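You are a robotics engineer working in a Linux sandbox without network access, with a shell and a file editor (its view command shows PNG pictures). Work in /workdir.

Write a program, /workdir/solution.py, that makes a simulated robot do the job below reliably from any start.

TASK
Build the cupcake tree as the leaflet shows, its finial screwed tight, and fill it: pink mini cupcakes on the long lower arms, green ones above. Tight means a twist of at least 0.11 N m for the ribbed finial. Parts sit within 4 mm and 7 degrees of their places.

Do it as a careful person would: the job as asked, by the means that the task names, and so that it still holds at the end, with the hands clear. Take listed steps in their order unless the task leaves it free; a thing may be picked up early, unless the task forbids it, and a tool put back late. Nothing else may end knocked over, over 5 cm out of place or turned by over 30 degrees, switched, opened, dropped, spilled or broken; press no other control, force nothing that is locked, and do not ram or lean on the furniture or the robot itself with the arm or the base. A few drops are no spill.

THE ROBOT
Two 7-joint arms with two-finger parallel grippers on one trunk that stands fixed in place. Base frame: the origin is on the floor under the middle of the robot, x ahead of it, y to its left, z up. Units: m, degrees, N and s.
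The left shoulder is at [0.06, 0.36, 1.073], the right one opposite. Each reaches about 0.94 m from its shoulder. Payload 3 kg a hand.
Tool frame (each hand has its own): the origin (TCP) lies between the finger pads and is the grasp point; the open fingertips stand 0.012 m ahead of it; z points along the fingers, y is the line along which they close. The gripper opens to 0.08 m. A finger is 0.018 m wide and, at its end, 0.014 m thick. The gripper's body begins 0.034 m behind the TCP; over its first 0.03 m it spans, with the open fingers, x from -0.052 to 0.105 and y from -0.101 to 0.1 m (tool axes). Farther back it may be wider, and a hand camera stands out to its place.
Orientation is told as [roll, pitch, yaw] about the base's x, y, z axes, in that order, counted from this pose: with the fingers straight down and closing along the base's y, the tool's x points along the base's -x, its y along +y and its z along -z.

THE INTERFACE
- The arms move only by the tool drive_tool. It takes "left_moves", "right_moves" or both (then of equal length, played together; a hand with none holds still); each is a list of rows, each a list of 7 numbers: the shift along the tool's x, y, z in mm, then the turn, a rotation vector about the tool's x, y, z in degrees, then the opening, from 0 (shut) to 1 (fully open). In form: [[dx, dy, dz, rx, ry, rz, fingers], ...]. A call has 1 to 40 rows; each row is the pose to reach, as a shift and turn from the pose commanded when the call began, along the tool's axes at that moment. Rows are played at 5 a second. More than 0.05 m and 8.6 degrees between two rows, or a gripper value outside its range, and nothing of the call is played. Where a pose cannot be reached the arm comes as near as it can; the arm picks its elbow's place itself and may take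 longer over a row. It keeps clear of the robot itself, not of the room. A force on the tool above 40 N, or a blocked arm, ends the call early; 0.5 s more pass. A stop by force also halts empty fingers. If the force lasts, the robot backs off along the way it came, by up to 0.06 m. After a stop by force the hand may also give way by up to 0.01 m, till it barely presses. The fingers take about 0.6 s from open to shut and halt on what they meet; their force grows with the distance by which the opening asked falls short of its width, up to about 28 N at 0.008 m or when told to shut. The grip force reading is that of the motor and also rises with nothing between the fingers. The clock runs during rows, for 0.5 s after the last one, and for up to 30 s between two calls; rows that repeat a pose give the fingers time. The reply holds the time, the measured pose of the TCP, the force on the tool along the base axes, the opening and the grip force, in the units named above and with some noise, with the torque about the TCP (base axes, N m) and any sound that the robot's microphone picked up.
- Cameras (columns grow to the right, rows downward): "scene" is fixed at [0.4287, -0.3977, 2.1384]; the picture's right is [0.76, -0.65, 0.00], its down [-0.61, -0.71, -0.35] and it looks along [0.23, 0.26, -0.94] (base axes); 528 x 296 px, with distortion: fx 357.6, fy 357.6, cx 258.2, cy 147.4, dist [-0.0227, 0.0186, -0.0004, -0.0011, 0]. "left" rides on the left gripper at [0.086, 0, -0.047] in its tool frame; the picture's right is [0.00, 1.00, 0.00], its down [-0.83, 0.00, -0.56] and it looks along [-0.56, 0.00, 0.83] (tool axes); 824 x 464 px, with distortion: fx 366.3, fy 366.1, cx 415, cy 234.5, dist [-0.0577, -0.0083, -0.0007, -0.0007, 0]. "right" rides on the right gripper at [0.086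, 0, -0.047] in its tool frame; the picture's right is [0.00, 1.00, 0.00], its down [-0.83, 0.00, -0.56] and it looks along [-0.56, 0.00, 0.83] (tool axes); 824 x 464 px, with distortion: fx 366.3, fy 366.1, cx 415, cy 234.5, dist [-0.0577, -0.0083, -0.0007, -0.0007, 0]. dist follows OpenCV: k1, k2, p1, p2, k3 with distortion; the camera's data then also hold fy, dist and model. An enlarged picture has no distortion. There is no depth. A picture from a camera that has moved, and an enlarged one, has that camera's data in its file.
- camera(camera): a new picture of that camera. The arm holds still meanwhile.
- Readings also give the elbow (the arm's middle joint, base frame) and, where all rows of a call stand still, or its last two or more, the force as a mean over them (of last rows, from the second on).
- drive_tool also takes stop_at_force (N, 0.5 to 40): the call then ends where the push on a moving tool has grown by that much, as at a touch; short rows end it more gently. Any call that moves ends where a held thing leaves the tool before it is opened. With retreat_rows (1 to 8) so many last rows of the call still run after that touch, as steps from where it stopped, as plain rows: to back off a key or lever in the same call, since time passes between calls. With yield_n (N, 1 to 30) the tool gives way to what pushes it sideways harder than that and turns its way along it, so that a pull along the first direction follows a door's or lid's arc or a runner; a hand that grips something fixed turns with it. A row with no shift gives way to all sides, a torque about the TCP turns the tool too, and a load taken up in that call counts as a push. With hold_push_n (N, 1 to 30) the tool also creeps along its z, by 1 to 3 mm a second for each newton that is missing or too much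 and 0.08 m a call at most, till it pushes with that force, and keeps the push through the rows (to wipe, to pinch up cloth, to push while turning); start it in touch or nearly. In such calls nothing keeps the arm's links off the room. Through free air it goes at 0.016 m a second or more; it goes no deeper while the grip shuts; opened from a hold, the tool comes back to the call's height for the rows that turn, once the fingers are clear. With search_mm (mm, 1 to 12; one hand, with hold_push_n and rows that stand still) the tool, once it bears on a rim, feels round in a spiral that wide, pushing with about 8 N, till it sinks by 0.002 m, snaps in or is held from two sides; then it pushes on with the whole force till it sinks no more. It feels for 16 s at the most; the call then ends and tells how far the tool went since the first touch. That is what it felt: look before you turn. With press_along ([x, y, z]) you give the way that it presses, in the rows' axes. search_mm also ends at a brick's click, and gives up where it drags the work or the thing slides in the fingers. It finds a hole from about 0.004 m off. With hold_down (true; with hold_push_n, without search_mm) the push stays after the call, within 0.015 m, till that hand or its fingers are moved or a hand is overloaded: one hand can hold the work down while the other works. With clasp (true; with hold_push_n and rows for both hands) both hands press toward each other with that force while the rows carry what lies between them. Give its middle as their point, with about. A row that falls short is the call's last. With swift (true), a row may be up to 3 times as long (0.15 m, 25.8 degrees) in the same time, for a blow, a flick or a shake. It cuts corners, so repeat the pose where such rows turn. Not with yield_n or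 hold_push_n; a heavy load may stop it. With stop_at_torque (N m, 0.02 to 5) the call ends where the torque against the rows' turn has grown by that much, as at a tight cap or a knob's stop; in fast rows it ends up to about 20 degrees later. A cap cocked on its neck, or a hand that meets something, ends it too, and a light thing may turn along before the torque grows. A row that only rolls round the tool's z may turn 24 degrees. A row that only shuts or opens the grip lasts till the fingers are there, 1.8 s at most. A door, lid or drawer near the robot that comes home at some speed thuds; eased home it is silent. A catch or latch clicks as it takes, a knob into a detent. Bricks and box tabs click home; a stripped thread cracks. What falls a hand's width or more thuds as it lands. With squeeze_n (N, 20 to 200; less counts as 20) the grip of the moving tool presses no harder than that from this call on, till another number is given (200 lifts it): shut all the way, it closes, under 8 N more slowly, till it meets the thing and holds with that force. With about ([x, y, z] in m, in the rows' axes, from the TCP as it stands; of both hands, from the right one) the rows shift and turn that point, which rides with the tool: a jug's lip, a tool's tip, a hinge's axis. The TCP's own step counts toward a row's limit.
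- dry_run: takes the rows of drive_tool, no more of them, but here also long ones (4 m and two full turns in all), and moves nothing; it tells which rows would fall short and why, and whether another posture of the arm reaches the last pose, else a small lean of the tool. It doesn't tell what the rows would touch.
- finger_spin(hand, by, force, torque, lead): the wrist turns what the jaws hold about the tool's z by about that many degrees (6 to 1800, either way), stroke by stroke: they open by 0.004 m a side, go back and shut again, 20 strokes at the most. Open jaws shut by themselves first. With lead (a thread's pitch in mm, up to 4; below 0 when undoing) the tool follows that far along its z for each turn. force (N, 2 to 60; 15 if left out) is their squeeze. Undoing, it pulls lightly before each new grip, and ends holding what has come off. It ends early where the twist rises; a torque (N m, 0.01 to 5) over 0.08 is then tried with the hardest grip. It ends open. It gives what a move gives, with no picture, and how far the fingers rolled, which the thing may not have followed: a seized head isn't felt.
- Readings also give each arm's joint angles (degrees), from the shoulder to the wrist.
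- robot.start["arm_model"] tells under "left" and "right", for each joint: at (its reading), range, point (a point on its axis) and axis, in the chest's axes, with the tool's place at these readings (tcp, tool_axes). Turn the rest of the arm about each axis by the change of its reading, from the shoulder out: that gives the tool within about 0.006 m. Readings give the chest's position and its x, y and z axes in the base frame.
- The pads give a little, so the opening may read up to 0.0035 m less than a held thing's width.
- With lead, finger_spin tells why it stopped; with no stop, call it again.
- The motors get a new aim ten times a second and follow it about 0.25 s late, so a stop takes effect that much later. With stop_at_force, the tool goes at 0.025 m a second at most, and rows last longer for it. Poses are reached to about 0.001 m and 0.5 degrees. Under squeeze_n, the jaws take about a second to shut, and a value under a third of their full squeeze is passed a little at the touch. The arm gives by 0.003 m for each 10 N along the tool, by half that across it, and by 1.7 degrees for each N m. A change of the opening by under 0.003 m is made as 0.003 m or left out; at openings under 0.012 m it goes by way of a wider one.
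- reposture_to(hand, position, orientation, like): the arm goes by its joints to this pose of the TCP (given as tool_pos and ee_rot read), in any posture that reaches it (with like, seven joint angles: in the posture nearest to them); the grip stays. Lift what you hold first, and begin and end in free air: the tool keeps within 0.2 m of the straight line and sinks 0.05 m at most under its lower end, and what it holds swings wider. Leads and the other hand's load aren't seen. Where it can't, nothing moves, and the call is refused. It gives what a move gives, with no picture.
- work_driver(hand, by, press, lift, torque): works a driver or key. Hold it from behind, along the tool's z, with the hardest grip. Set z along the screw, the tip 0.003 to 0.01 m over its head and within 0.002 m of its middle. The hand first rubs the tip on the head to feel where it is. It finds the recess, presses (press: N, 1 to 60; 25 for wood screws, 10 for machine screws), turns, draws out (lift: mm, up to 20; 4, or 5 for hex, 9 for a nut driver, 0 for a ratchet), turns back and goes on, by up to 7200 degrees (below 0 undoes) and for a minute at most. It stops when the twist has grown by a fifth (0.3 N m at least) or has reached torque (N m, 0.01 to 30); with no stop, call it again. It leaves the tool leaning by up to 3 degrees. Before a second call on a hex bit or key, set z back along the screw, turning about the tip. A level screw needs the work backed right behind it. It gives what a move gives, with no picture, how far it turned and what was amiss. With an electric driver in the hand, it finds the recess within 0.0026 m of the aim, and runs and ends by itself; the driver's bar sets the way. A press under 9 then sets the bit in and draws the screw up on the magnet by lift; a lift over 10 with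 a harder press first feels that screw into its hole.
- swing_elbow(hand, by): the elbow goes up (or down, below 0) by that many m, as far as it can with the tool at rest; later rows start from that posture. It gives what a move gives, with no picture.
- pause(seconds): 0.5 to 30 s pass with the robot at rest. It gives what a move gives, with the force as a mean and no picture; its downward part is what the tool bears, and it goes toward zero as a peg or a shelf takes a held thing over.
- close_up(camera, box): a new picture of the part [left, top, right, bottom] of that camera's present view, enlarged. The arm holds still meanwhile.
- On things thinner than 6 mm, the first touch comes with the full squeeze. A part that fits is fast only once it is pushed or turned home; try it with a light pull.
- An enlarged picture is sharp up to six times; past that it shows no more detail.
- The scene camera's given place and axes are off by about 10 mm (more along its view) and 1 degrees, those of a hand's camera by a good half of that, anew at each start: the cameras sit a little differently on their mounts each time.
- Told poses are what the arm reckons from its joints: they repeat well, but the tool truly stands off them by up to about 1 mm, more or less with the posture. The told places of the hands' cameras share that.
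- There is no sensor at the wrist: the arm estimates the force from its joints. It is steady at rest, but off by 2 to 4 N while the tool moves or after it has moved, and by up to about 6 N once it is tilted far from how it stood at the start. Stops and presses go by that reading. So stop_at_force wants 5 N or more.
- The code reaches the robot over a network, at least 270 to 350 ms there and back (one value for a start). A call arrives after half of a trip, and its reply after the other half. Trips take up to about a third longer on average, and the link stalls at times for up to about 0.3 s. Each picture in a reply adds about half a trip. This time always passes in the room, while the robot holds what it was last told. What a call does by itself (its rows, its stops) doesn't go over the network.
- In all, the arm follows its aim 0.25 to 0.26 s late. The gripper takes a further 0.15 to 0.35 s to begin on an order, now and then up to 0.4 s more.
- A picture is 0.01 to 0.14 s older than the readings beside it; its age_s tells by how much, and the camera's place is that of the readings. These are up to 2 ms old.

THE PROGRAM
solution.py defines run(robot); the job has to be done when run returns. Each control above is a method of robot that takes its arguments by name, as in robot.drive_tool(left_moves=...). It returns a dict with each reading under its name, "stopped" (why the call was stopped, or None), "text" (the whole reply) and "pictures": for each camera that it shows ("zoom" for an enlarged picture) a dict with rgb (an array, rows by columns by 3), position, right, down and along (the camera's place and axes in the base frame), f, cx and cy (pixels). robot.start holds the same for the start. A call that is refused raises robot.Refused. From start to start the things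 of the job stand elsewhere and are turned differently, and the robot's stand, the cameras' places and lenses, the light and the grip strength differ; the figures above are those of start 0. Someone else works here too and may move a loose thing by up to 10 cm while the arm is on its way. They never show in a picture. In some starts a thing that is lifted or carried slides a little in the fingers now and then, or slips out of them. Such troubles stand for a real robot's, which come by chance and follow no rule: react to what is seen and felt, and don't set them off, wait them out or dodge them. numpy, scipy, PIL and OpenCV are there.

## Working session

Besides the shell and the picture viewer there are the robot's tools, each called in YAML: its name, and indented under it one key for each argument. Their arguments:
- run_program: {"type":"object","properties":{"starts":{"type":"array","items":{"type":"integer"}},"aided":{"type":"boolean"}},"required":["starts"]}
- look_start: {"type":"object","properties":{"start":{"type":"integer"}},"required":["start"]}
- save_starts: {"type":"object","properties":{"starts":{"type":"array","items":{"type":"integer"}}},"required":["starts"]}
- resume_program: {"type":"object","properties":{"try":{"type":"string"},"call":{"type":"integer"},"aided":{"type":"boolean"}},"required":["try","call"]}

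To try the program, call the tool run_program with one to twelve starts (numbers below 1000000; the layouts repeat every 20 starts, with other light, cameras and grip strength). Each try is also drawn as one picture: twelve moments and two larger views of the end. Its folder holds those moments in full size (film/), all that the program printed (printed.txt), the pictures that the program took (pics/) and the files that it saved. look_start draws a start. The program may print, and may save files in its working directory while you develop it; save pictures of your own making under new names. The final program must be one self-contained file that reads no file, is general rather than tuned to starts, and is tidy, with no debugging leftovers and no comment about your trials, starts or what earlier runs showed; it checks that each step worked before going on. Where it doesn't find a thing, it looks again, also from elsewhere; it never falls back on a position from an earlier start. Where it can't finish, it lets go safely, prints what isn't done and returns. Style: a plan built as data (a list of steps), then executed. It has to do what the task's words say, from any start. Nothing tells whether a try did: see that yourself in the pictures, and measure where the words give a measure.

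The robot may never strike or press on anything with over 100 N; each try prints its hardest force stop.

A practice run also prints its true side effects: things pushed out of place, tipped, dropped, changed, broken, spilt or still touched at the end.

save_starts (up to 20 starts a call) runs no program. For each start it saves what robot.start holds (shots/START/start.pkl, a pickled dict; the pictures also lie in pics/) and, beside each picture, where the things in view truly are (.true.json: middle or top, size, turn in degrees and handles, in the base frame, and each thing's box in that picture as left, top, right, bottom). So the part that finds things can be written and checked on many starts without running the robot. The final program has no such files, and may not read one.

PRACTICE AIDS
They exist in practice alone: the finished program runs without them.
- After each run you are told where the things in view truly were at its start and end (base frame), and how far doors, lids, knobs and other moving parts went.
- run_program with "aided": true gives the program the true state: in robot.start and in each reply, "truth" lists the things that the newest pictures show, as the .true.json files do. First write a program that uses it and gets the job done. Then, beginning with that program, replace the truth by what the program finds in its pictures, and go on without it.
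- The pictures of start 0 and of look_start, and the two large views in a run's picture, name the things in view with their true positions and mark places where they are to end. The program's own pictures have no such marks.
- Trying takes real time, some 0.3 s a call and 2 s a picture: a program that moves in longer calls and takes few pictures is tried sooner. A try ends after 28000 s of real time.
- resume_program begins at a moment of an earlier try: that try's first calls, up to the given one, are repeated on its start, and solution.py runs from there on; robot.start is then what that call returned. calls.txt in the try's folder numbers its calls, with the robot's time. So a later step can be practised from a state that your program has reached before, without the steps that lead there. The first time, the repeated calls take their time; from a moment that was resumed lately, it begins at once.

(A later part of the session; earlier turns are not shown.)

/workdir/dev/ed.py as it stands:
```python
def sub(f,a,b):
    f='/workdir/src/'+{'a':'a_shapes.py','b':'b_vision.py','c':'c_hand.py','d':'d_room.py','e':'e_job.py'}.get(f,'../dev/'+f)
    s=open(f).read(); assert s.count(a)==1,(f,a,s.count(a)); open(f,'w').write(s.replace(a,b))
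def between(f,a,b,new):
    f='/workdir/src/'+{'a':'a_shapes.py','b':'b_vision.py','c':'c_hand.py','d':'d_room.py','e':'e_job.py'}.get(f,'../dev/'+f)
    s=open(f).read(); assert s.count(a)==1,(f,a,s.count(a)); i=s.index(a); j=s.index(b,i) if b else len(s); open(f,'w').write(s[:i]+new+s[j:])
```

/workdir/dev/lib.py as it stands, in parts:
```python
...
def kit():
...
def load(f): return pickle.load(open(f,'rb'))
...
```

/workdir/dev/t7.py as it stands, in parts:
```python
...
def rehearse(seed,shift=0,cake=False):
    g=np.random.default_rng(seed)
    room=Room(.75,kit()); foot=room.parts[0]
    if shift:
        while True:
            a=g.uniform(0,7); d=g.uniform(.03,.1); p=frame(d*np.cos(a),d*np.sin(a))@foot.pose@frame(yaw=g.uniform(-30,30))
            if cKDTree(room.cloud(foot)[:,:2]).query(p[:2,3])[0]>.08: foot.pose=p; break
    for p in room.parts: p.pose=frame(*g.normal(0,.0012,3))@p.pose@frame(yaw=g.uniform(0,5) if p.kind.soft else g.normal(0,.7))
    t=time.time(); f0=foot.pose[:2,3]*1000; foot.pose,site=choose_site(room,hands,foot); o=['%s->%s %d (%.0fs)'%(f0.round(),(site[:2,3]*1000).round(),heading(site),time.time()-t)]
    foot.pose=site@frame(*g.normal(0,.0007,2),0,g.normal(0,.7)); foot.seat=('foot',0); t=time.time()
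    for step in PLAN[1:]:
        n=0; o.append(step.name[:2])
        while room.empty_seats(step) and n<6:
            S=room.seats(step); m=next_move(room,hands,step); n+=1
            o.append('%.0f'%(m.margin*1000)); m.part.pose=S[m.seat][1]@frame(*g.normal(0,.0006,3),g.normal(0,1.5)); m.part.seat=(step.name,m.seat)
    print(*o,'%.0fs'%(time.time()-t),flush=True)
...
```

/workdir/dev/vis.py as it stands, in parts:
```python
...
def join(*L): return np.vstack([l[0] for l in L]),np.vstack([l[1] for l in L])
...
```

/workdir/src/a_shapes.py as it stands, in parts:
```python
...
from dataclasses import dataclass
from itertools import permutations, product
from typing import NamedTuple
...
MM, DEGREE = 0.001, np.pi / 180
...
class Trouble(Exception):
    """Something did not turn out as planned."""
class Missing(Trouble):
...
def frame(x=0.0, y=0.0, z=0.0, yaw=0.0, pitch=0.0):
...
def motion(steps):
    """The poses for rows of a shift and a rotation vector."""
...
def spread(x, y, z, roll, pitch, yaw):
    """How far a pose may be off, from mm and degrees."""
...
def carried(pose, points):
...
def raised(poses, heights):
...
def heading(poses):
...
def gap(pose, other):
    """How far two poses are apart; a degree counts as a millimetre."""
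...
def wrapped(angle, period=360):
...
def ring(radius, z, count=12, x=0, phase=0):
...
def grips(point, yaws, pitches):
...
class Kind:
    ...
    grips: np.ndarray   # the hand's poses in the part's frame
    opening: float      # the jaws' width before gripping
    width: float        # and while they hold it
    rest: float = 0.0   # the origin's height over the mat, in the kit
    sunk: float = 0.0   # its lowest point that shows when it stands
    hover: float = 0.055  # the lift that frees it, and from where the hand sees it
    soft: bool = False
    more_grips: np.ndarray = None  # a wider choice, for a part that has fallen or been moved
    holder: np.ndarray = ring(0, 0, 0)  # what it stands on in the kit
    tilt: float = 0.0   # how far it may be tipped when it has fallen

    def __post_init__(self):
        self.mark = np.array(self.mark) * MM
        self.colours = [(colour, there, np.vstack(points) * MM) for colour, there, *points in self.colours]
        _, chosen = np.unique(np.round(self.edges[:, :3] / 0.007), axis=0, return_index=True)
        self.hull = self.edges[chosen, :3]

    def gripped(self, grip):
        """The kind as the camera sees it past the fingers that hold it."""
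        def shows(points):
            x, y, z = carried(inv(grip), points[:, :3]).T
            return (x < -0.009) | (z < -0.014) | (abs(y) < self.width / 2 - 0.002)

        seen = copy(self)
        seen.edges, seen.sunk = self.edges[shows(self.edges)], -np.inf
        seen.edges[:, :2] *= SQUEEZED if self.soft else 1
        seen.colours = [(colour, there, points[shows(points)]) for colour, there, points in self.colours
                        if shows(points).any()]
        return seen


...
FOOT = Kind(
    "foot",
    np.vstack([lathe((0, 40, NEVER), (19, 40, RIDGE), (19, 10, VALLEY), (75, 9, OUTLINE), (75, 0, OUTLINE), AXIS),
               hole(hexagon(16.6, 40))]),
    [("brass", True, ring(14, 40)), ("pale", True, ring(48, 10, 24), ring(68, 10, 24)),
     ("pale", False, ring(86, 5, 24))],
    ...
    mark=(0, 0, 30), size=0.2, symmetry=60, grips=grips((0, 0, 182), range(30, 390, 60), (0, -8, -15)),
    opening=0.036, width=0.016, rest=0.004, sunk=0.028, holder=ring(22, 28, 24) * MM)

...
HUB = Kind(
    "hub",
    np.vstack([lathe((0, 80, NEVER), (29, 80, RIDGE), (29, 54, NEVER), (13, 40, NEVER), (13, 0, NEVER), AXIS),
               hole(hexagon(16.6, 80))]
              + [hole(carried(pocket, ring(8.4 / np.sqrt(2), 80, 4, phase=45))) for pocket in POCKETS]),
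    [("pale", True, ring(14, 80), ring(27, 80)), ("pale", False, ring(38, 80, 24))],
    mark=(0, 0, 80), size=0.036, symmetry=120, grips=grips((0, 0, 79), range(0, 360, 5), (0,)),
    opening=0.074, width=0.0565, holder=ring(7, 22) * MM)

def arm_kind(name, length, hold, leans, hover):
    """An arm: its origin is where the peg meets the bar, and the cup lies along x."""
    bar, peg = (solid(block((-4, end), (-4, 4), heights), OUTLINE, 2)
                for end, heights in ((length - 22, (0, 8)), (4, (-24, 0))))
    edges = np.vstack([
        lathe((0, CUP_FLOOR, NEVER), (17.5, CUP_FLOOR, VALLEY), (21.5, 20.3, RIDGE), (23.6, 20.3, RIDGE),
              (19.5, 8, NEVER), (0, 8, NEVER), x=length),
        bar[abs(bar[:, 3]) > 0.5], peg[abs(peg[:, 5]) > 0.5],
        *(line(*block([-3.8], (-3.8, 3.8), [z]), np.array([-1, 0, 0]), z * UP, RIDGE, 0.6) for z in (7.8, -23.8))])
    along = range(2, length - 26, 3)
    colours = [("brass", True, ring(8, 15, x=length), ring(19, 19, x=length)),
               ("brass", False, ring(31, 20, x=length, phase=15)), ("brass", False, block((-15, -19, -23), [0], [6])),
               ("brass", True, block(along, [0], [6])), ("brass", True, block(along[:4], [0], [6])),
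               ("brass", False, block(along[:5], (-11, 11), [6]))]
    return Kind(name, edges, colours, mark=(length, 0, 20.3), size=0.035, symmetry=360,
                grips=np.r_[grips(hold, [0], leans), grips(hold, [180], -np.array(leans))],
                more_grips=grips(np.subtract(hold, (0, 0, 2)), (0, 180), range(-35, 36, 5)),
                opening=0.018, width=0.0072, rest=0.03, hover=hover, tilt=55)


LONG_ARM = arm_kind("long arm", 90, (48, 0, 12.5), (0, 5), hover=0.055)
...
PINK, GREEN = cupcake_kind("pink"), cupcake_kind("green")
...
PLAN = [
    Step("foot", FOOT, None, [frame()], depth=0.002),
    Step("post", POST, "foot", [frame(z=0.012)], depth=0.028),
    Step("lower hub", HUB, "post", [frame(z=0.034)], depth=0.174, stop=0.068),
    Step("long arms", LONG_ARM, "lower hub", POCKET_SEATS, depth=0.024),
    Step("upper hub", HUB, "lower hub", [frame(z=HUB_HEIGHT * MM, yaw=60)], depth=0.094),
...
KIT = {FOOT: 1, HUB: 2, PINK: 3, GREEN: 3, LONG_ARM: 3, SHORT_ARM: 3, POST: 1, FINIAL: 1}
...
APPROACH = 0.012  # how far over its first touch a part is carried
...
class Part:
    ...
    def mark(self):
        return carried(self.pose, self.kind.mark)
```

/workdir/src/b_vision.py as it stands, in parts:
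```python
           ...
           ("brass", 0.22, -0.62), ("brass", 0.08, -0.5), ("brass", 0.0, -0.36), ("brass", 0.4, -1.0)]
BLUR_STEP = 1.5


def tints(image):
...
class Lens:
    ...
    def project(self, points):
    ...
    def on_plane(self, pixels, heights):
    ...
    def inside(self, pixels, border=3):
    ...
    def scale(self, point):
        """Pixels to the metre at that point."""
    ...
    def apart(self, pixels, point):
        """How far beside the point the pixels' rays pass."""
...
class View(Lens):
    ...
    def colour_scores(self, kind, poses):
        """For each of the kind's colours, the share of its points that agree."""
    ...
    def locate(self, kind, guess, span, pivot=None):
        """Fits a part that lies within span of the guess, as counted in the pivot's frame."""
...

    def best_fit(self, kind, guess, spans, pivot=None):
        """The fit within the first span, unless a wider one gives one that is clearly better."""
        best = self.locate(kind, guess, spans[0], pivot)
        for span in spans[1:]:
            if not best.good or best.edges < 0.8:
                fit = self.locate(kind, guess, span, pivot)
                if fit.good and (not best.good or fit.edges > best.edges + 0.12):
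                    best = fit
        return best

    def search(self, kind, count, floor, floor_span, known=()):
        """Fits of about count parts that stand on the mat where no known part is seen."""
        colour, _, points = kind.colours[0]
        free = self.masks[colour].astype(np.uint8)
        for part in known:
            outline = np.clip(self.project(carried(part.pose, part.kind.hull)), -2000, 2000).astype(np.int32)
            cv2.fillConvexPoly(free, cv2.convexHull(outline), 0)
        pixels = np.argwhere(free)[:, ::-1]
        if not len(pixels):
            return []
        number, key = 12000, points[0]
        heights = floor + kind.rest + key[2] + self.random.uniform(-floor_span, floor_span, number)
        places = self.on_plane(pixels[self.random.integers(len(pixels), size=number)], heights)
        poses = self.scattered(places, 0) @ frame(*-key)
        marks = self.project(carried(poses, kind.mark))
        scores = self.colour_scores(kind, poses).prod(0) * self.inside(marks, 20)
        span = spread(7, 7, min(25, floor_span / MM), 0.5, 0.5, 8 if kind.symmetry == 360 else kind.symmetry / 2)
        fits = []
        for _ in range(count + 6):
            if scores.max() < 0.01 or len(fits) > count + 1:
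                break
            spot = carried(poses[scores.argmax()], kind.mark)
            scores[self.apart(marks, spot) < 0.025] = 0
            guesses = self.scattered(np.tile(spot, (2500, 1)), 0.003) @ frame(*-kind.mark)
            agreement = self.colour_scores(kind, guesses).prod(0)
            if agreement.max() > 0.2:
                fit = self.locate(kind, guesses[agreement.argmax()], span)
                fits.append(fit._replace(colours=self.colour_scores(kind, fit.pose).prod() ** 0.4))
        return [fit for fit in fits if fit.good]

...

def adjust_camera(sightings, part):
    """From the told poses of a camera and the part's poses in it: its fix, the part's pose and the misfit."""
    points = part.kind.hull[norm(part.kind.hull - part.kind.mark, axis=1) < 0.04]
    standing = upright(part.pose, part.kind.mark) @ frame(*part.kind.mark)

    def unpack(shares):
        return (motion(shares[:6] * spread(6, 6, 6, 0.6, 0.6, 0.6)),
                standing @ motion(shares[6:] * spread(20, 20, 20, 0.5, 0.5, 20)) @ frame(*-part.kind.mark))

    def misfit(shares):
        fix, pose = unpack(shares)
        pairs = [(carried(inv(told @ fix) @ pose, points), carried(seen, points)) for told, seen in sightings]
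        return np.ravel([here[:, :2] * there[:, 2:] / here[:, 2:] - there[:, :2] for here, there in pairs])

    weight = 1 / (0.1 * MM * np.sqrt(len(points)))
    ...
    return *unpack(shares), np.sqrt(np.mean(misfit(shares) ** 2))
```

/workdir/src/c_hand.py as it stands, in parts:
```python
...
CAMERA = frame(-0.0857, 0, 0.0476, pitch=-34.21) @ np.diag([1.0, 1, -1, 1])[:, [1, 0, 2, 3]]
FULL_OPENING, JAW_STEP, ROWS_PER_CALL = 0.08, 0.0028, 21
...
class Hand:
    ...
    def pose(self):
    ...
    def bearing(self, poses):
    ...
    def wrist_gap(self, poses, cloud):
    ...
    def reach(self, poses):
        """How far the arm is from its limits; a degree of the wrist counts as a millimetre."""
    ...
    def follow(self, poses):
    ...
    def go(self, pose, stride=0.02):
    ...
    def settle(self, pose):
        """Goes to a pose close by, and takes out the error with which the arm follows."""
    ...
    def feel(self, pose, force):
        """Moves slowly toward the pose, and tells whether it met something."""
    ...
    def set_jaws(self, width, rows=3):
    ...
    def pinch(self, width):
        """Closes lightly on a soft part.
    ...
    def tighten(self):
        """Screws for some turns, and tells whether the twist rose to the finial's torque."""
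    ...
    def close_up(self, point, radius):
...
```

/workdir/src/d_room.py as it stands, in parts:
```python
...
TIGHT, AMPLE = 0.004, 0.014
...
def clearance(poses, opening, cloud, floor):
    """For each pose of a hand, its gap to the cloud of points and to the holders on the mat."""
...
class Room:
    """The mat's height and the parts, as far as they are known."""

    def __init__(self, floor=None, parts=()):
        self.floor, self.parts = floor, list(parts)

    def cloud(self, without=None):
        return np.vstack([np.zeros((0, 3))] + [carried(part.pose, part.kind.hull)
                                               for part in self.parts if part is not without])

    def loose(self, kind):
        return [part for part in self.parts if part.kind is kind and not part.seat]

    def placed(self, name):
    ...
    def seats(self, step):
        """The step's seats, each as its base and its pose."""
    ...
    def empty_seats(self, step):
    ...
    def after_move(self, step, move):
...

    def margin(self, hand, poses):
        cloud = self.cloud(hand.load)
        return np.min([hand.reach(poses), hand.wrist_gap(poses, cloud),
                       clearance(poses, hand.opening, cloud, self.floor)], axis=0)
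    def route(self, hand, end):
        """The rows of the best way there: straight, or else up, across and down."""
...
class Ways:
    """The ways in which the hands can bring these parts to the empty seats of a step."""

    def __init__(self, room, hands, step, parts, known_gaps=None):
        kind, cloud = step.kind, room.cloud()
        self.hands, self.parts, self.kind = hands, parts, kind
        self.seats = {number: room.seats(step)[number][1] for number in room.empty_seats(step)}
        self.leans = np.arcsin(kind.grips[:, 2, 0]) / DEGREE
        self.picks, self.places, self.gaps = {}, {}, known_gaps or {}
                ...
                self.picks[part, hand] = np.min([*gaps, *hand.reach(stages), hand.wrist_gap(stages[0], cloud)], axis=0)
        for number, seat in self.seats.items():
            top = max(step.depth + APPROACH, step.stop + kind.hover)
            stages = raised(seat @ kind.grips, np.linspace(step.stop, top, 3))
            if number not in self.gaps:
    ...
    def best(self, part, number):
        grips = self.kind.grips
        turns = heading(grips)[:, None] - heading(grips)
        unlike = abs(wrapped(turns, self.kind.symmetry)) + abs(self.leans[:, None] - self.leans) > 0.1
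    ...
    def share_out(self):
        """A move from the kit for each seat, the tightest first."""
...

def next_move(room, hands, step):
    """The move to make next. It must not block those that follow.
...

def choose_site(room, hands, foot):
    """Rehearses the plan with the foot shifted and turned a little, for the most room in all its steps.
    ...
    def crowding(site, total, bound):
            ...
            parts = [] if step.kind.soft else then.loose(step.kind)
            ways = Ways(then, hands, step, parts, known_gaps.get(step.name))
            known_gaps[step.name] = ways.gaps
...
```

```bash
cd /workdir/dev; python3 - <<'E'
from ed import *
sub('a','''    holder: np.ndarray = ring(0, 0, 0)  # what it stands on in the kit
''','''    holder: tuple = None  # the radius and height of what it stands on in the kit
''')
sub('a','holder=ring(22, 28, 24) * MM','holder=(22, 28)'); sub('a','holder=ring(7, 22) * MM','holder=(7, 22)')
between('b','    def search(self, kind, count,','def adjust_camera','''    def search(self, kind, count, floor, floor_span, known=(), tilt=0):
        """Fits of about count parts on the mat, tipped by up to tilt, where no known part is seen."""
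        colour, _, points = kind.colours[0]
        free = self.masks[colour].astype(np.uint8)
        for part in known:
            outline = np.clip(self.project(part.points), -2000, 2000).astype(np.int32)
            cv2.fillConvexPoly(free, cv2.convexHull(outline), 0)
        pixels = np.argwhere(free)[:, ::-1]
        if not len(pixels):
            return []
        number, key = 12000, points[0]
        heights = floor + kind.rest + key[2] + self.random.uniform(-floor_span, floor_span, number)
        places = self.on_plane(pixels[self.random.integers(len(pixels), size=number)], heights)
        poses = self.scattered(places, 0, tilt) @ frame(*-key)
        marks = self.project(carried(poses, kind.mark))
        scores = self.colour_scores(kind, poses).prod(0) * self.inside(marks, 20)
        spans = [spread(7, 7, min(25, floor_span / MM), 0.5, 0.5, 8 if kind.symmetry == 360 else kind.symmetry / 2)]
        spans += [FALLEN_SPAN] * (3 if tilt else bool(kind.tilt))
        fits = []
        for _ in range(count + 6):
            if scores.max() < 0.01 or len(fits) > count + 1:
                break
            spot = carried(poses[scores.argmax()], kind.mark)
            scores[self.apart(marks, spot) < 0.025] = 0
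            guesses = self.scattered(np.tile(spot, (2500, 1)), 0.003, tilt) @ frame(*-kind.mark)
            agreement = self.colour_scores(kind, guesses).prod(0)
            if agreement.max() > 0.2:
                fit = self.best_fit(kind, guesses[agreement.argmax()], spans)
                fit = fit._replace(colours=self.colour_scores(kind, fit.pose).prod() ** 0.4)
                fits += [fit] if fit.good else []
        return fits

    def scattered(self, places, scatter, tilt):
        """Poses about these places, turned and tipped at random."""
        angles = self.random.uniform((-tilt / 4, -tilt / 4, -180), (tilt / 4, tilt, 180), (len(places), 3))
        shifts = self.random.normal(0, (scatter, scatter, 0), places.shape)
        return motion(np.c_[places + shifts, Rotation.from_euler("xyz", angles, degrees=True).as_rotvec()])


def take_stock(views, floor, floor_span, known=()):
    """The parts of the kit that the views show besides the known ones: standing, or else fallen."""
    def trust(fit, view, kind):
        mark = carried(fit.pose, kind.mark)
        return fit.edges * fit.colours ** 2 * view.scale(mark) / norm(view.pose[:3, 3] - mark)

    def lacking(kind):
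        return KIT[kind] - sum(part.kind is kind for part in parts)

    parts = list(known)
    for fallen in (False, True):
        place = (floor - 0.012, 0.02) if fallen else (floor, floor_span)
        sightings = [(fit, view, kind) for kind in KIT if lacking(kind) and (kind.tilt or not fallen) for view in views
                     for fit in view.search(kind, lacking(kind), *place, parts, fallen * kind.tilt)]
        for fit, view, kind in sorted(sightings, key=lambda sighting: -trust(*sighting)):
            part = Part(kind, fit.pose)
            if lacking(kind) and not any(view.apart(view.project(other.mark), part.mark) < 0.025
                                         or part.overlaps(other) for other in parts):
                parts.append(part)
    return parts[len(known):]


''')
sub('b','BLUR_STEP = 1.5\n','BLUR_STEP = 1.5\nFALLEN_SPAN = spread(8, 8, 12, 10, 20, 10)\n')
sub('a','''        return carried(self.pose, self.kind.mark)
''','''        return carried(self.pose, self.kind.mark)

    @property
    def points(self):
        return carried(self.pose, self.kind.hull)

    def overlaps(self, other):
        return np.mean(cKDTree(other.points).query(self.points)[0] < 0.006) > 0.2
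''')
E
python3 t12.py 021_start1 021_start2 & python3 t12.py 021_start3 021_start4; wait; python3 -c "
import pickle;m=pickle.load(open('../shots/0/start.pkl','rb'))['arm_model'];print(str(m['left'])[:900])"
```

```text
021_start1 lookouts 1 17 19 s
   short arm [0.692, 0.268, 0.787] [ 0.85 -1.43 -3.93] tilt 9 true 10 yaw 0 true 0
   short arm [0.693, 0.16, 0.784] [ 0.9  -3.41 -3.54] tilt 16 true 18 yaw 1 true 0
   short arm [0.691, 0.052, 0.783] [-0.28 -3.29 -1.1 ] tilt 4 true 5 yaw -1 true 0
   long arm [0.712, 0.215, 0.784] [ 2.33 -1.68 -8.86] tilt 6 true 10 yaw 0 true 0
021_start2 lookouts 1 17 20 s
   long arm [0.711, 0.214, 0.784] [ 1.38 -0.28 -5.3 ] tilt 0 true 8 yaw -0 true 0
   short arm [0.691, 0.052, 0.785] [ 3.14 -3.84 -5.99] tilt 0 true 6 yaw 3 true 0
   long arm [0.711, 0.106, 0.784] [ 1.28 -2.87 -5.41] tilt 0 true 9 yaw 3 true 0
   long arm [0.712, 0.323, 0.784] [ 0.9   1.48 -4.84] tilt 0 true 9 yaw -3 true 0
021_start3 lookouts 1 17 19 s
   short arm [0.69, 0.267, 0.778] [-2.3  -0.31  5.24] tilt 4 true 0 yaw -1 true 0
   long arm [0.711, 0.215, 0.784] [ 1.86  0.3  -6.49] tilt 0 true 9 yaw 1 true 0
   long arm [0.711, 0.103, 0.788] [ 3.44 -2.67 -8.82] tilt 13 true 15 yaw 2 true 1
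   short arm [0.713, 0.162, 0.771] [-13.61   1.29   6.72] tilt 23 true 50 yaw -7 true -7
021_start4 lookouts 1 17 20 s
   long arm [0.71, 0.214, 0.778] [-2.5  -1.35  2.12] tilt 4 true 0 yaw -0 true 0
   long arm [0.711, 0.105, 0.784] [-0.27  2.06  0.03] tilt 6 true 9 yaw -2 true 0
   long arm [0.711, 0.323, 0.784] [ 0.82  0.82 -4.72] tilt 0 true 9 yaw -3 true 0
{'at': [20.62, 5.93, 5.37, 114.91, -0.6, 59.23, 26.37], 'range': [[-164.0, 164.0], [-99.0, 99.0], [-164.0, 164.0], [6.0, 174.0], [-164.0, 164.0], [-33.0, 179.0], [-209.0, 119.0]], 'point': [[0.06, 0.36, 0.0], [0.06, 0.36, 0.0], [0.0905, 0.3485, 0.3143], [0.1643, 0.3125, 0.3058], [0.4983, 0.1486, 0.18], [0.4983, 0.1486, 0.18], [0.5771, 0.1096, 0.0729]], 'axis': [[0.0, 0.0, -1.0], [0.3521, 0.936, 0.0], [-0.0967, 0.0364, -0.9947], [0.4377, 0.8991, -0.0097], [-0.77, 0.3804, 0.5122], [0.4425, 0.8968, -0.0007], [0.001, 0.0003, 1.0]], 'slides': [False, False, False, False, False, False, False], 'tcp': [0.577, 0.1096, -0.0271], 'tool_axes': [[-1.0, -0.0018, 0.001], [-0.0018, 1.0, -0.0003], [-0.001, -0.0003, -1.0]]}
```

```bash
cd /workdir/dev; python3 - <<'E'
from ed import *
between('b','    def best_fit(','def take_stock','''    def best_fit(self, kind, attempts, pivot=None):
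        """The fit for the first guess and span, unless a later one is clearly better."""
        best = self.locate(kind, *attempts[0], pivot)
        for guess, span in attempts[1:]:
            if not best.good or best.edges < 0.8:
                fit = self.locate(kind, guess, span, pivot)
                if fit.good and (not best.good or fit.edges > best.edges + 0.1):
                    best = fit
        return best

    def search(self, kind, count, floor, floor_span, known=(), fallen=False):
        """Fits of about count parts that stand on the mat where no known part is seen."""
        colour, _, points = kind.colours[0]
        free = self.masks[colour].astype(np.uint8)
        for part in known:
            outline = np.clip(self.project(part.points), -2000, 2000).astype(np.int32)
            cv2.fillConvexPoly(free, cv2.convexHull(outline), 0)
        pixels = np.argwhere(free)[:, ::-1]
        if not len(pixels):
            return []
        number, key = 12000, points[0]
        heights = floor + kind.rest + key[2] + self.random.uniform(-floor_span, floor_span, number)
        places = self.on_plane(pixels[self.random.integers(len(pixels), size=number)], heights)
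        poses = self.scattered(places, 0) @ frame(*-key)
        marks = self.project(carried(poses, kind.mark))
        scores = self.colour_scores(kind, poses).prod(0) * self.inside(marks, 20)
        span = spread(7, 7, min(25, floor_span / MM), 0.5, 0.5, 8 if kind.symmetry == 360 else kind.symmetry / 2)
        fits = []
        for _ in range(count + 6):
            if scores.max() < 0.01 or len(fits) > count + 1:
                break
            spot = carried(poses[scores.argmax()], kind.mark)
            scores[self.apart(marks, spot) < 0.025] = 0
            guesses = self.scattered(np.tile(spot, (2500, 1)), 0.003) @ frame(*-kind.mark)
            agreement = self.colour_scores(kind, guesses).prod(0)
            if agreement.max() > 0.2:
                guess = guesses[agreement.argmax()]
                fit = self.best_fit(kind, [(guess, span)] + (kind.tipped(guess) if fallen else []))
                fit = fit._replace(colours=self.colour_scores(kind, fit.pose).prod() ** 0.4)
                fits += [fit] if fit.good else []
        return fits

    def scattered(self, places, scatter):
        """Upright poses about these places, turned at random."""
        steps = np.c_[places, np.zeros((len(places), 2)), self.random.uniform(-np.pi, np.pi, len(places))]
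        steps[:, :2] += self.random.normal(0, scatter, (len(places), 2))
        return motion(steps)


''')
sub('b','FALLEN_SPAN = spread(8, 8, 12, 10, 20, 10)\n','')
sub('b','''        sightings = [(fit, view, kind) for kind in KIT if lacking(kind) and (kind.tilt or not fallen) for view in views
                     for fit in view.search(kind, lacking(kind), *place, parts, fallen * kind.tilt)]
''','''        sightings = [(fit, view, kind) for kind in KIT if lacking(kind) and (kind.tilts or not fallen) for view in views
                     for fit in view.search(kind, lacking(kind), *place, parts, fallen)]
''')
sub('a','    tilt: float = 0.0   # how far it may be tipped when it has fallen\n','    tilts: tuple = ()   # how it may be pitched when it has fallen\n')
sub('a','hover=hover, tilt=55)','hover=hover, tilts=(8, 22, 36, 50))')
sub('a','''    def gripped(self, grip):''','''    def tipped(self, pose):
        """Guesses and spans for a part that may have fallen, with its mark about where this pose has it."""
        standing = frame(*carried(pose, self.mark), heading(pose))
        return [(standing @ frame(pitch=tilt) @ frame(*-self.mark), spread(8, 8, 12, 12, 10, 8)) for tilt in self.tilts]

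    def gripped(self, grip):''')

# --- room
sub('d','''    """The mat's height and the parts, as far as they are known."""

    def __init__(self, floor=None, parts=()):
        self.floor, self.parts = floor, list(parts)

    def cloud(self, without=None):
        return np.vstack([np.zeros((0, 3))] + [carried(part.pose, part.kind.hull)
                                               for part in self.parts if part is not without])
''','''    """The mat's height and the parts, as far as they are known."""

    def __init__(self, floor=None, parts=()):
        self.floor, self.parts = floor, list(parts)
        self.holders = np.zeros((0, 3))

    def cloud(self, without=None):
        return np.vstack([self.holders] + [part.points for part in self.parts if part is not without])

    def lacking(self, kind):
        return KIT[kind] - sum(part.kind is kind for part in self.parts)
''')
sub('d','''    def __init__(self, room, hands, step, parts, known_gaps=None):
        kind, cloud = step.kind, room.cloud()
        self.hands, self.parts, self.kind = hands, parts, kind
''','''    def __init__(self, room, hands, step, parts, grips, known_gaps=None):
        kind, cloud = step.kind, room.cloud()
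        self.hands, self.parts, self.kind, self.grips = hands, parts, kind, grips
''')
between('d','        self.leans = np.arcsin','        for number, seat in self.seats','''        self.leans = np.arcsin(grips[:, 2, 0]) / DEGREE
        self.picks, self.places, self.gaps = {}, {}, known_gaps or {}
        for part in parts:
            stages = part.pose @ raised(grips, np.linspace(0, kind.hover, 3))
            gaps = [clearance(poses, kind.opening, cloud, room.floor) for poses in stages]
            steepness = 0.0002 * np.maximum(np.arccos(stages[0, :, 2, 2].clip(-1, 1)) / DEGREE - 16, 0)
            for hand in hands:
                margins = np.min([*gaps, *hand.reach(stages), hand.wrist_gap(stages[0], cloud)], axis=0)
                self.picks[part, hand] = np.minimum(margins, AMPLE) - steepness
''')
sub('d','stages = raised(seat @ kind.grips, np','stages = raised(seat @ grips, np')
sub('d','        grips = self.kind.grips\n','        grips = self.grips\n')
between('d','def next_move(','def choose_site','''def next_move(room, hands, step, grips):
    """The move to make next. It must not block those that follow.

    A cupcake that no hand can take straight to its seat is handed on by way of another seat.
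    """
    def tightest(move):
        then = room.after_move(step, move)
        rest = Ways(then, hands, step, then.loose(step.kind), grips).share_out()
        return min(later.margin for later in [move] + rest)

    relays = room.placed(step.name) if step.kind.soft else []
    ways = Ways(room, hands, step, room.loose(step.kind) + relays, grips)
    plan = ways.share_out()
    if not step.kind.soft:
        return max(plan, key=tightest)
    easy = [move for move in plan if move.margin > TIGHT]
    return easy[0] if easy else max(plan[:1] + [ways.best(part, plan[0].seat) for part in relays],
                                    key=lambda move: move.margin)


''')
sub('d','Ways(then, hands, step, parts, known_gaps.get(step.name))','Ways(then, hands, step, parts, step.kind.grips, known_gaps.get(step.name))')
E
cat > /workdir/src/e_job.py <<'E'
# ---------------------------------------------------------------- the job

LOOKOUTS = [(0.66, 0.22, 1.05), (0.7, 0.34, 1.05), (0.72, 0.15, 1.06), (0.56, 0.3, 1.08)]  # x, |y|, z
LOOKOUT_PITCH = 12
TABLE_HEIGHT, TABLE_SPAN = 0.78, 0.15  # where the mat is looked for
# The hand's yaw and pitch, and where it has the target: ahead, aside and below
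CALIBRATION_VIEWS = [(0, 0, 0.04, 0, 0.16), (0, 18, 0, 0, 0.09), (55, 0, 0.02, 0.04, 0.1), (0, -12, 0.03, -0.04, 0.09),
                     (-60, -8, -0.02, 0, 0.07), (-115, 8, 0.02, 0, 0.08), (-170, 0, -0.03, 0, 0.12)]
PART_SPANS = [spread(3, 3, 1, 1, 1, 4), spread(7, 7, 2, 1, 1, 8)]
GRIP_SPANS = [spread(0.6, 0.5, 5, 0.5, 6, 0.5), spread(4, 0.5, 8, 0.5, 10, 0.5), spread(10, 1, 14, 2, 25, 3)]
# Where a part is tried next if it does not go in: mm, mm and degrees from its seat
TRIES = [(0, 0, 0), (0, 0, 0), (1.4, 0, 3), (-1.4, 0, -3), (0, 1.4, -3), (0, -1.4, 3)]
FELT_HOME, SEEN_HOME = 0.0025, 0.006  # how near its seat a part must be felt, and be seen after that
SLIDE = 0.008  # how far a part may slide between the fingers without its showing
HOLDER_DEPTH = 0.03
SETBACKS_IN_A_ROW, MOVES_PER_STEP = 5, 12


class Job:
    def __init__(self, robot):
        self.hands = [Hand(robot, side) for side in ("left", "right")]
        self.room = Room()
        self.kit = None  # the room as it was first seen

    # -- moving

    def travel(self, hand, pose):
        if gap(hand.aim, pose) > MM:
            hand.follow(self.room.route(hand, pose))

    def make_way(self, hand):
        for other in self.hands:
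            if other is not hand:
                self.travel(other, other.home)

    def nearest_hand(self, point):
        hand = min(self.hands, key=lambda hand: norm(hand.shoulder - point))
        self.make_way(hand)
        return hand

    # -- looking

    def survey(self, floor_span=MM):
        """Finds the loose parts anew, from one place after another until the whole kit is accounted for."""
        found = [part for part in self.room.parts if part.seat]
        for x, y, z in LOOKOUTS:
            views = []
            for hand in sorted(self.hands, key=lambda hand: hand.sign * hand.aim[1, 3]):
                hand.opening = FULL_OPENING
                self.travel(hand, frame(x, y * hand.sign, z, pitch=LOOKOUT_PITCH))
                views.append(hand.view())
            if self.room.floor is None:
                fits = [fit for view in views for fit in view.search(HUB, 2, TABLE_HEIGHT, TABLE_SPAN)]
                floors = [fit.pose[2, 3] for fit in fits if fit.edges > 0.7]
                if not floors:
                    continue
                self.room.floor = np.median(floors)
            found += take_stock(views, self.room.floor, floor_span, found)
            if len(found) == sum(KIT.values()):
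                break
        self.room.parts = found

    def calibrate(self, hand, target):
        """Finds how the hand's camera sits, from views of one part. Gives the mat's height as it saw it."""
        self.make_way(hand)
        sightings, misfit = [], np.inf
        for yaw, pitch, ahead, aside, height in CALIBRATION_VIEWS:
            poses = raised(frame(*target.mark, yaw * hand.sign, pitch) @ frame(-ahead, -aside, height),
                           np.arange(0, 0.05, 0.01))
            poses = poses[self.room.margin(hand, poses) > 0.01]
            if not len(poses):
                continue
            self.travel(hand, poses[0])
            slack = 14 if len(sightings) < 3 else 7
            view = hand.close_up(target.mark, target.kind.size + slack * MM)
            fit = view.locate(target.kind, target.pose, spread(slack, slack, slack, 1.5, 1.5, 6))
            if fit.good:
                sightings.append((view.told, inv(view.pose) @ fit.pose))
                hand.fix, target.pose, misfit = adjust_camera(sightings, target)
        if len(sightings) < 5 or misfit > 0.5 * MM:
            hand.fix = np.eye(4)
            raise Trouble(f"the {hand.side} camera's views of a {target.kind.name} do not agree")
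        return target.mark[2] - target.kind.mark[2] - target.kind.rest

    def measure(self, hand, part, yaw=None):
        """Refines a part's pose: from where the hand is, or else from the side that the yaw gives."""
        kind = part.kind
        viewpoints = self.room.viewpoints(hand, part, heading(hand.aim) if yaw is None else yaw)
        for pose in ([hand.aim] if yaw is None else []) + viewpoints[:2]:
            self.travel(hand, pose)
            for _ in range(2):
                attempts = [(part.pose, span) for span in PART_SPANS] + ([] if part.seat else kind.tipped(part.pose))
                fit = hand.close_up(part.mark, kind.size + 0.004).best_fit(kind, attempts)
                if not fit.good:
                    break
                before, part.pose = part.mark, fit.pose
                if norm(part.mark - before) < 0.005:
                    return
        raise Missing(part)

    def check(self, hand, part):
        """Makes sure, from where the hand is, that a part has not been moved."""
        fit = hand.view().locate(part.kind, part.pose, PART_SPANS[-1])
        if not fit.good or norm(carried(fit.pose, part.kind.mark) - part.mark) > SEEN_HOME:
            raise Missing(part)

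    def check_neighbours(self, hand, part):
        """Makes sure that no cupcake has been put down beside the part."""
        view = hand.view()
        for kind in (PINK, GREEN):
            for fit in view.search(kind, 1, self.room.floor, MM, self.room.parts):
                stray = Part(kind, fit.pose)
                if norm(stray.mark - part.mark) < 0.1 and not any(map(stray.overlaps, self.room.parts)):
                    self.room.parts.append(stray)
                    raise Trouble(f"a {kind.name} has been moved")

    def inspect(self, hand, part, step, number, yaw=None):
        """Looks whether the part sits in that seat. One that sits askew counts as loose."""
        self.measure(hand, part, yaw)
        _, seat = self.room.seats(step)[number]
        if norm(part.mark - carried(seat, part.kind.mark)) < SEEN_HOME:
            part.seat = step.name, number

    def inspect_empty_seats(self, step):
        for number in self.room.empty_seats(step):
            part = Part(step.kind, self.room.seats(step)[number][1])
            hand = self.nearest_hand(part.mark)
            self.room.parts.append(part)
            try:
                self.inspect(hand, part, step, number, hand.bearing(part.pose))
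            except Missing:
                self.room.parts.remove(part)
            if not self.room.lacking(step.kind):
                break

    def measure_grip(self, hand):
        """Finds how the load sits between the jaws."""
        kind = hand.load.kind
        view = hand.close_up(carried(hand.pose @ inv(hand.grip), kind.mark), kind.size + 0.008)
        pose = view.told @ inv(CAMERA)
        fit = view.best_fit(kind.gripped(hand.grip), [(pose @ inv(hand.grip), span) for span in GRIP_SPANS], pose)
        if not fit.good:
            raise Trouble(f"the {kind.name} does not sit in the {hand.side} hand as it should")
        hand.grip = inv(fit.pose) @ pose

    def still_holds(self, hand):
        kind = hand.load.kind
        if not kind.soft:
            return hand.width > kind.width / 2
        return hand.view().colour_scores(kind, hand.pose @ inv(hand.grip))[0] > 0.4

    # -- handling

    def pick(self, hand, part, grip, lift):
        """Picks the part up, unless a close look shows that another grip should be chosen."""
        kind, expected = part.kind, part.pose
        hand.opening = kind.opening
        self.travel(hand, part.pose @ raised(grip, kind.hover))
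        self.check_neighbours(hand, part)
        self.measure(hand, part)
        if gap(expected, part.pose) > 0.008 and self.room.margin(hand, part.pose @ grip[None])[0] < TIGHT:
            return False
        over = part.pose @ raised(grip, kind.hover)
        if gap(hand.aim, over) > 0.012:
            self.travel(hand, over)
        hand.settle(part.pose @ raised(grip, kind.hover - 0.015))
        if hand.feel(part.pose @ grip, force=6 if kind.soft else 8):
            hand.go(over)
            raise Trouble(f"the {hand.side} hand met something over the {kind.name}")
        if kind.soft:
            hand.pinch(kind.width)
        else:
            hand.set_jaws(0.0)
        hand.load, hand.grip, part.seat = part, inv(part.pose) @ hand.pose, None
        if abs(hand.width - kind.width) > 0.003:
            self.release(hand)
            raise Trouble(f"the {hand.side} hand did not get hold of the {kind.name}")
        hand.go(raised(hand.aim, lift), stride=0.012)
        if not self.still_holds(hand):
            raise Trouble(f"the {kind.name} did not come along with the {hand.side} hand")
        return True

    def release(self, hand):
        kind, hand.load = hand.load.kind, None
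        hand.set_jaws(kind.opening)
        hand.go(raised(hand.aim, kind.hover))

    def lower(self, hand, seat, depth, stop):
        """Feels the load down along the seat's axis, and tells whether it got there."""
        def height():
            return (inv(seat) @ hand.pose @ inv(hand.grip))[2, 3]

        soft = hand.load.kind.soft
        goal = stop if stop or soft else -SLIDE
        for force in (6, 9, 12):
            before = height()
            touched = hand.feel(hand.aim @ inv(hand.grip) @ frame(z=goal - before) @ hand.grip, force)
            if height() < stop + FELT_HOME:
                return touched or goal == stop
            if soft or height() > min(before - MM, depth - 0.002):
                break
        return goal != stop and height() < SLIDE

    def insert(self, hand, seat, depth, stop=0.0):
        """Brings the load into a seat. Where it catches, it is lifted and tried a little aside."""
        self.travel(hand, seat @ frame(z=depth + APPROACH) @ hand.grip)
        for x, y, yaw in TRIES:
            self.measure_grip(hand)
            aim = seat @ frame(x * MM, y * MM, 0, yaw)
            hand.settle(aim @ frame(z=depth + 0.004) @ hand.grip)
            if self.lower(hand, aim, depth, stop):
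                return
            hand.go(aim @ frame(z=depth + APPROACH) @ hand.grip)
        raise Trouble(f"the {hand.load.kind.name} does not go in")

    def grip_for_shift(self, hand, part, site, grips):
        hand.opening = part.kind.opening
        margins = np.min([self.room.margin(hand, pose @ raised(grips, height), part)
                          for pose in (part.pose, site) for height in (0, part.kind.hover)], axis=0)
        preference = abs(wrapped(heading(site @ grips) - hand.bearing(site))) + 100 * abs(grips[:, 2, 0])
        best = np.argmax(np.minimum(margins, 0.03) - 2e-5 * preference)
        if margins[best] < 0:
            raise Trouble(f"no hand has room to move the {part.kind.name}")
        return grips[best]

    def fetch(self, part):
        """Stands a part that has got out of easy reach in its place in the kit."""
        site = frame(*self.kit.loose(part.kind)[0].pose[:2, 3], self.room.floor, heading(part.pose))
        hand = self.nearest_hand(part.mark)
        if self.pick(hand, part, self.grip_for_shift(hand, part, site, part.kind.more_grips), part.kind.hover):
            self.insert(hand, site, HOLDER_DEPTH)
            part.pose = site
            self.release(hand)

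    def empty_hands(self):
        """Puts back what a hand still holds."""
        for hand in self.hands:
            if hand.load and self.still_holds(hand):
                try:
                    self.insert(hand, hand.load.pose, HOLDER_DEPTH)
                except Trouble:
                    hand.feel(hand.load.pose @ hand.grip, force=6)
            if hand.load:
                self.release(hand)

    # -- steps

    def prepare(self):
        self.room = Room()
        self.survey(floor_span=0.01)
        floors = []
        for hand in self.hands:
            targets = self.room.loose(HUB) + self.room.loose(LONG_ARM)
            if not targets:
                raise Trouble("the kit is not to be seen")
            x, y, z = LOOKOUTS[0]
            floors.append(self.calibrate(hand, min(targets, key=lambda part: norm(part.mark - (x, y * hand.sign, z)))))
        self.room.floor = np.mean(floors)

    def note_kit(self):
        lacking = [kind.name for kind in KIT if self.room.lacking(kind)]
        if lacking:
            raise Trouble("not to be found: " + ", ".join(lacking))
        self.kit = Room(self.room.floor, map(copy, self.room.parts))
        self.room.holders = np.vstack([carried(part.pose, ring(*part.kind.holder, 24) * MM)
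                                       for part in self.room.parts if part.kind.holder])

    def place_foot(self, step):
        foot, = self.room.loose(FOOT)
        hand = self.nearest_hand(foot.mark)
        self.measure(hand, foot, hand.bearing(foot.pose))
        foot.pose, site = choose_site(self.room, self.hands, foot)
        if self.pick(hand, foot, self.grip_for_shift(hand, foot, site, FOOT.grips), lift=0.015):
            hand.go(raised(site @ hand.grip, 0.015), stride=0.012)
            foot.pose = site
            hand.go(site @ hand.grip, stride=0.005)
            self.release(hand)
            self.measure(hand, foot)
            foot.seat = step.name, 0

    def place_next(self, step):
        kind = step.kind
        move = next_move(self.room, self.hands, step, kind.grips)
        if move.margin < MM and kind.more_grips is not None:
            if step.screw:
                return self.fetch(move.part)
            move = max(move, next_move(self.room, self.hands, step, kind.more_grips), key=lambda move: move.margin)
        margin, hand, part, number, turn, grip = move
        if margin < -0.003:
            raise Trouble(f"no hand has room to place a {kind.name}")
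        part.pose = part.pose @ turn
        self.make_way(hand)
        base, seat = self.room.seats(step)[number]
        hand.opening = kind.opening
        self.measure(hand, base, heading(seat @ grip))
        _, seat = self.room.seats(step)[number]
        if not self.pick(hand, part, grip, kind.hover):
            return None
        if base.kind is FOOT:
            self.travel(hand, seat @ frame(z=step.depth + APPROACH) @ hand.grip)
            self.check(hand, base)
        self.insert(hand, seat, step.depth, step.stop)
        tight = not step.screw or any(hand.tighten() for _ in range(5))
        part.pose = seat
        self.release(hand)
        if not tight:
            raise Trouble(f"the {kind.name} does not get tight")
        return self.inspect(hand, part, step, number)

    def to_do(self, step):
        return len(self.room.empty_seats(step)) if step.base else 1 - len(self.room.placed(step.name))

    def do(self, step):
        if self.room.lacking(step.kind) and not step.screw:
            self.inspect_empty_seats(step)
        if len(self.room.loose(step.kind)) < self.to_do(step):
            raise Trouble(f"a {step.kind.name} is not to be found")
        for _ in range(MOVES_PER_STEP):
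            if not self.to_do(step):
                return
            (self.place_next if step.base else self.place_foot)(step)
        raise Trouble(f"a {step.kind.name} does not stay in its place")

    def work(self):
        self.empty_hands()
        if not self.kit:
            self.prepare()
        self.survey()
        if not self.kit:
            self.note_kit()
        for step in PLAN:
            self.do(step)

    def progress(self):
        return sum(bool(part.seat) for part in self.room.parts)

    def finish(self):
        self.empty_hands()
        for hand in self.hands:
            self.travel(hand, hand.home)


def run(robot):
    job = Job(robot)
    setbacks = []  # how far the job had got at each
    while setbacks.count(job.progress()) < SETBACKS_IN_A_ROW:
        try:
            job.work()
            break
        except (Trouble, robot.Refused) as trouble:
            print("Setback:", trouble)
            if isinstance(trouble, Missing) and trouble.part.kind is FOOT:
                trouble.part.seat = None
            setbacks.append(job.progress())
    try:
        job.finish()
    except (Trouble, robot.Refused) as trouble:
        print("The hands could not be drawn back:", trouble)
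    undone = list(dropwhile(lambda step: not job.to_do(step), PLAN))
    print("Not done: " + ", ".join(step.name for step in undone) if undone else "The tree is built and filled.")
E
python3 - <<'E'
from ed import *
sub('a','from itertools import permutations, product','from itertools import dropwhile, permutations, product')
sub('d','''    def margin(self, hand, poses):
        cloud = self.cloud(hand.load)
''','''    def margin(self, hand, poses, without=None):
        cloud = self.cloud(without)
''')
sub('t7.py','next_move(room,hands,step)','next_move(room,hands,step,step.kind.grips)')
E
python3 t12.py 021_start1 021_start2 & python3 t12.py 021_start3 021_start4; wait; python3 t7.py 0 2
```

```text
021_start3 lookouts 1 17 15 s
   long arm [0.711, 0.215, 0.784] [ 1.87  0.31 -6.44] tilt 0 true 9 yaw 1 true 0
   long arm [0.711, 0.103, 0.788] [  5.65  -2.89 -10.01] tilt 0 true 15 yaw 7 true 1
   short arm [0.713, 0.162, 0.771] [ 1.39 -8.32  7.87] tilt 0 true 50 yaw -65 true -7
021_start4 lookouts 1 17 14 s
   long arm [0.711, 0.105, 0.784] [ 1.5  -2.77 -5.98] tilt 0 true 9 yaw 4 true 0
   long arm [0.711, 0.323, 0.784] [ 0.81  0.81 -4.87] tilt 0 true 9 yaw -3 true 0
021_start1 lookouts 1 17 15 s
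   short arm [0.692, 0.268, 0.787] [ 3.55 -0.7  -8.4 ] tilt 0 true 10 yaw -2 true 0
   short arm [0.691, 0.052, 0.783] [ 1.21 -4.11 -3.5 ] tilt 0 true 5 yaw 2 true 0
   long arm [0.712, 0.215, 0.784] [-0.1  -1.52 -5.43] tilt 0 true 10 yaw 0 true 0
   short arm [0.691, 0.052, 0.783] [37.82 51.84 -3.53] tilt 0 true 5 yaw 5 true 0
   green cupcake [0.73, -0.347, 0.774] [ 2.73 -3.94  0.59] tilt 0 true 0 yaw 99 true -90
   long arm [0.71, 0.106, 0.778] [14.93 19.52  0.4 ] tilt 0 true 0 yaw 113 true 1
021_start2 lookouts 1 17 15 s
   long arm [0.711, 0.214, 0.784] [ 1.03 -0.27 -4.59] tilt 0 true 8 yaw -0 true 0
   short arm [0.691, 0.052, 0.785] [ 3.04 -3.62 -5.63] tilt 0 true 6 yaw 3 true 0
   long arm [0.711, 0.106, 0.784] [ 0.93 -2.58 -4.66] tilt 0 true 9 yaw 3 true 0
   long arm [0.712, 0.323, 0.784] [ 0.78  1.36 -4.66] tilt 0 true 9 yaw -3 true 0
[795. -50.]->[751. -50.] 76 (9s) po 7 lo 7 lo 6 9 10 up 14 sh 8 8 9 fi 14 pi 6 9 9 9 gr 7 9 9 4s
[795. -49.]->[751. -60.] 79 (9s) po 8 lo 7 lo 6 9 11 up 14 sh 8 6 8 fi 14 pi 8 9 9 9 gr 7 9 9 4s
122344
```

```bash
cd /workdir; ls; wc -l src/*; ls runs | tail -30; nproc
```

```text
dev
old
pics
runs
shots
solution.py
src
start0
tab.py
  322 src/a_shapes.py
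  268 src/b_vision.py
  151 src/c_hand.py
  229 src/d_room.py
  360 src/e_job.py
 1330 total
012_start7
012_start8
012_start9
013_start2
014_start2
015_start10
015_start11
015_start12
015_start13
016_start10
016_start2
017_start10
018_start10
018_start14
019_start10
019_start14
020_start11
020_start13
020_start15
020_start16
020_start17
020_start18
020_start19
020_start20
020_start21
020_start22
021_start1
021_start2
021_start3
021_start4
2
```

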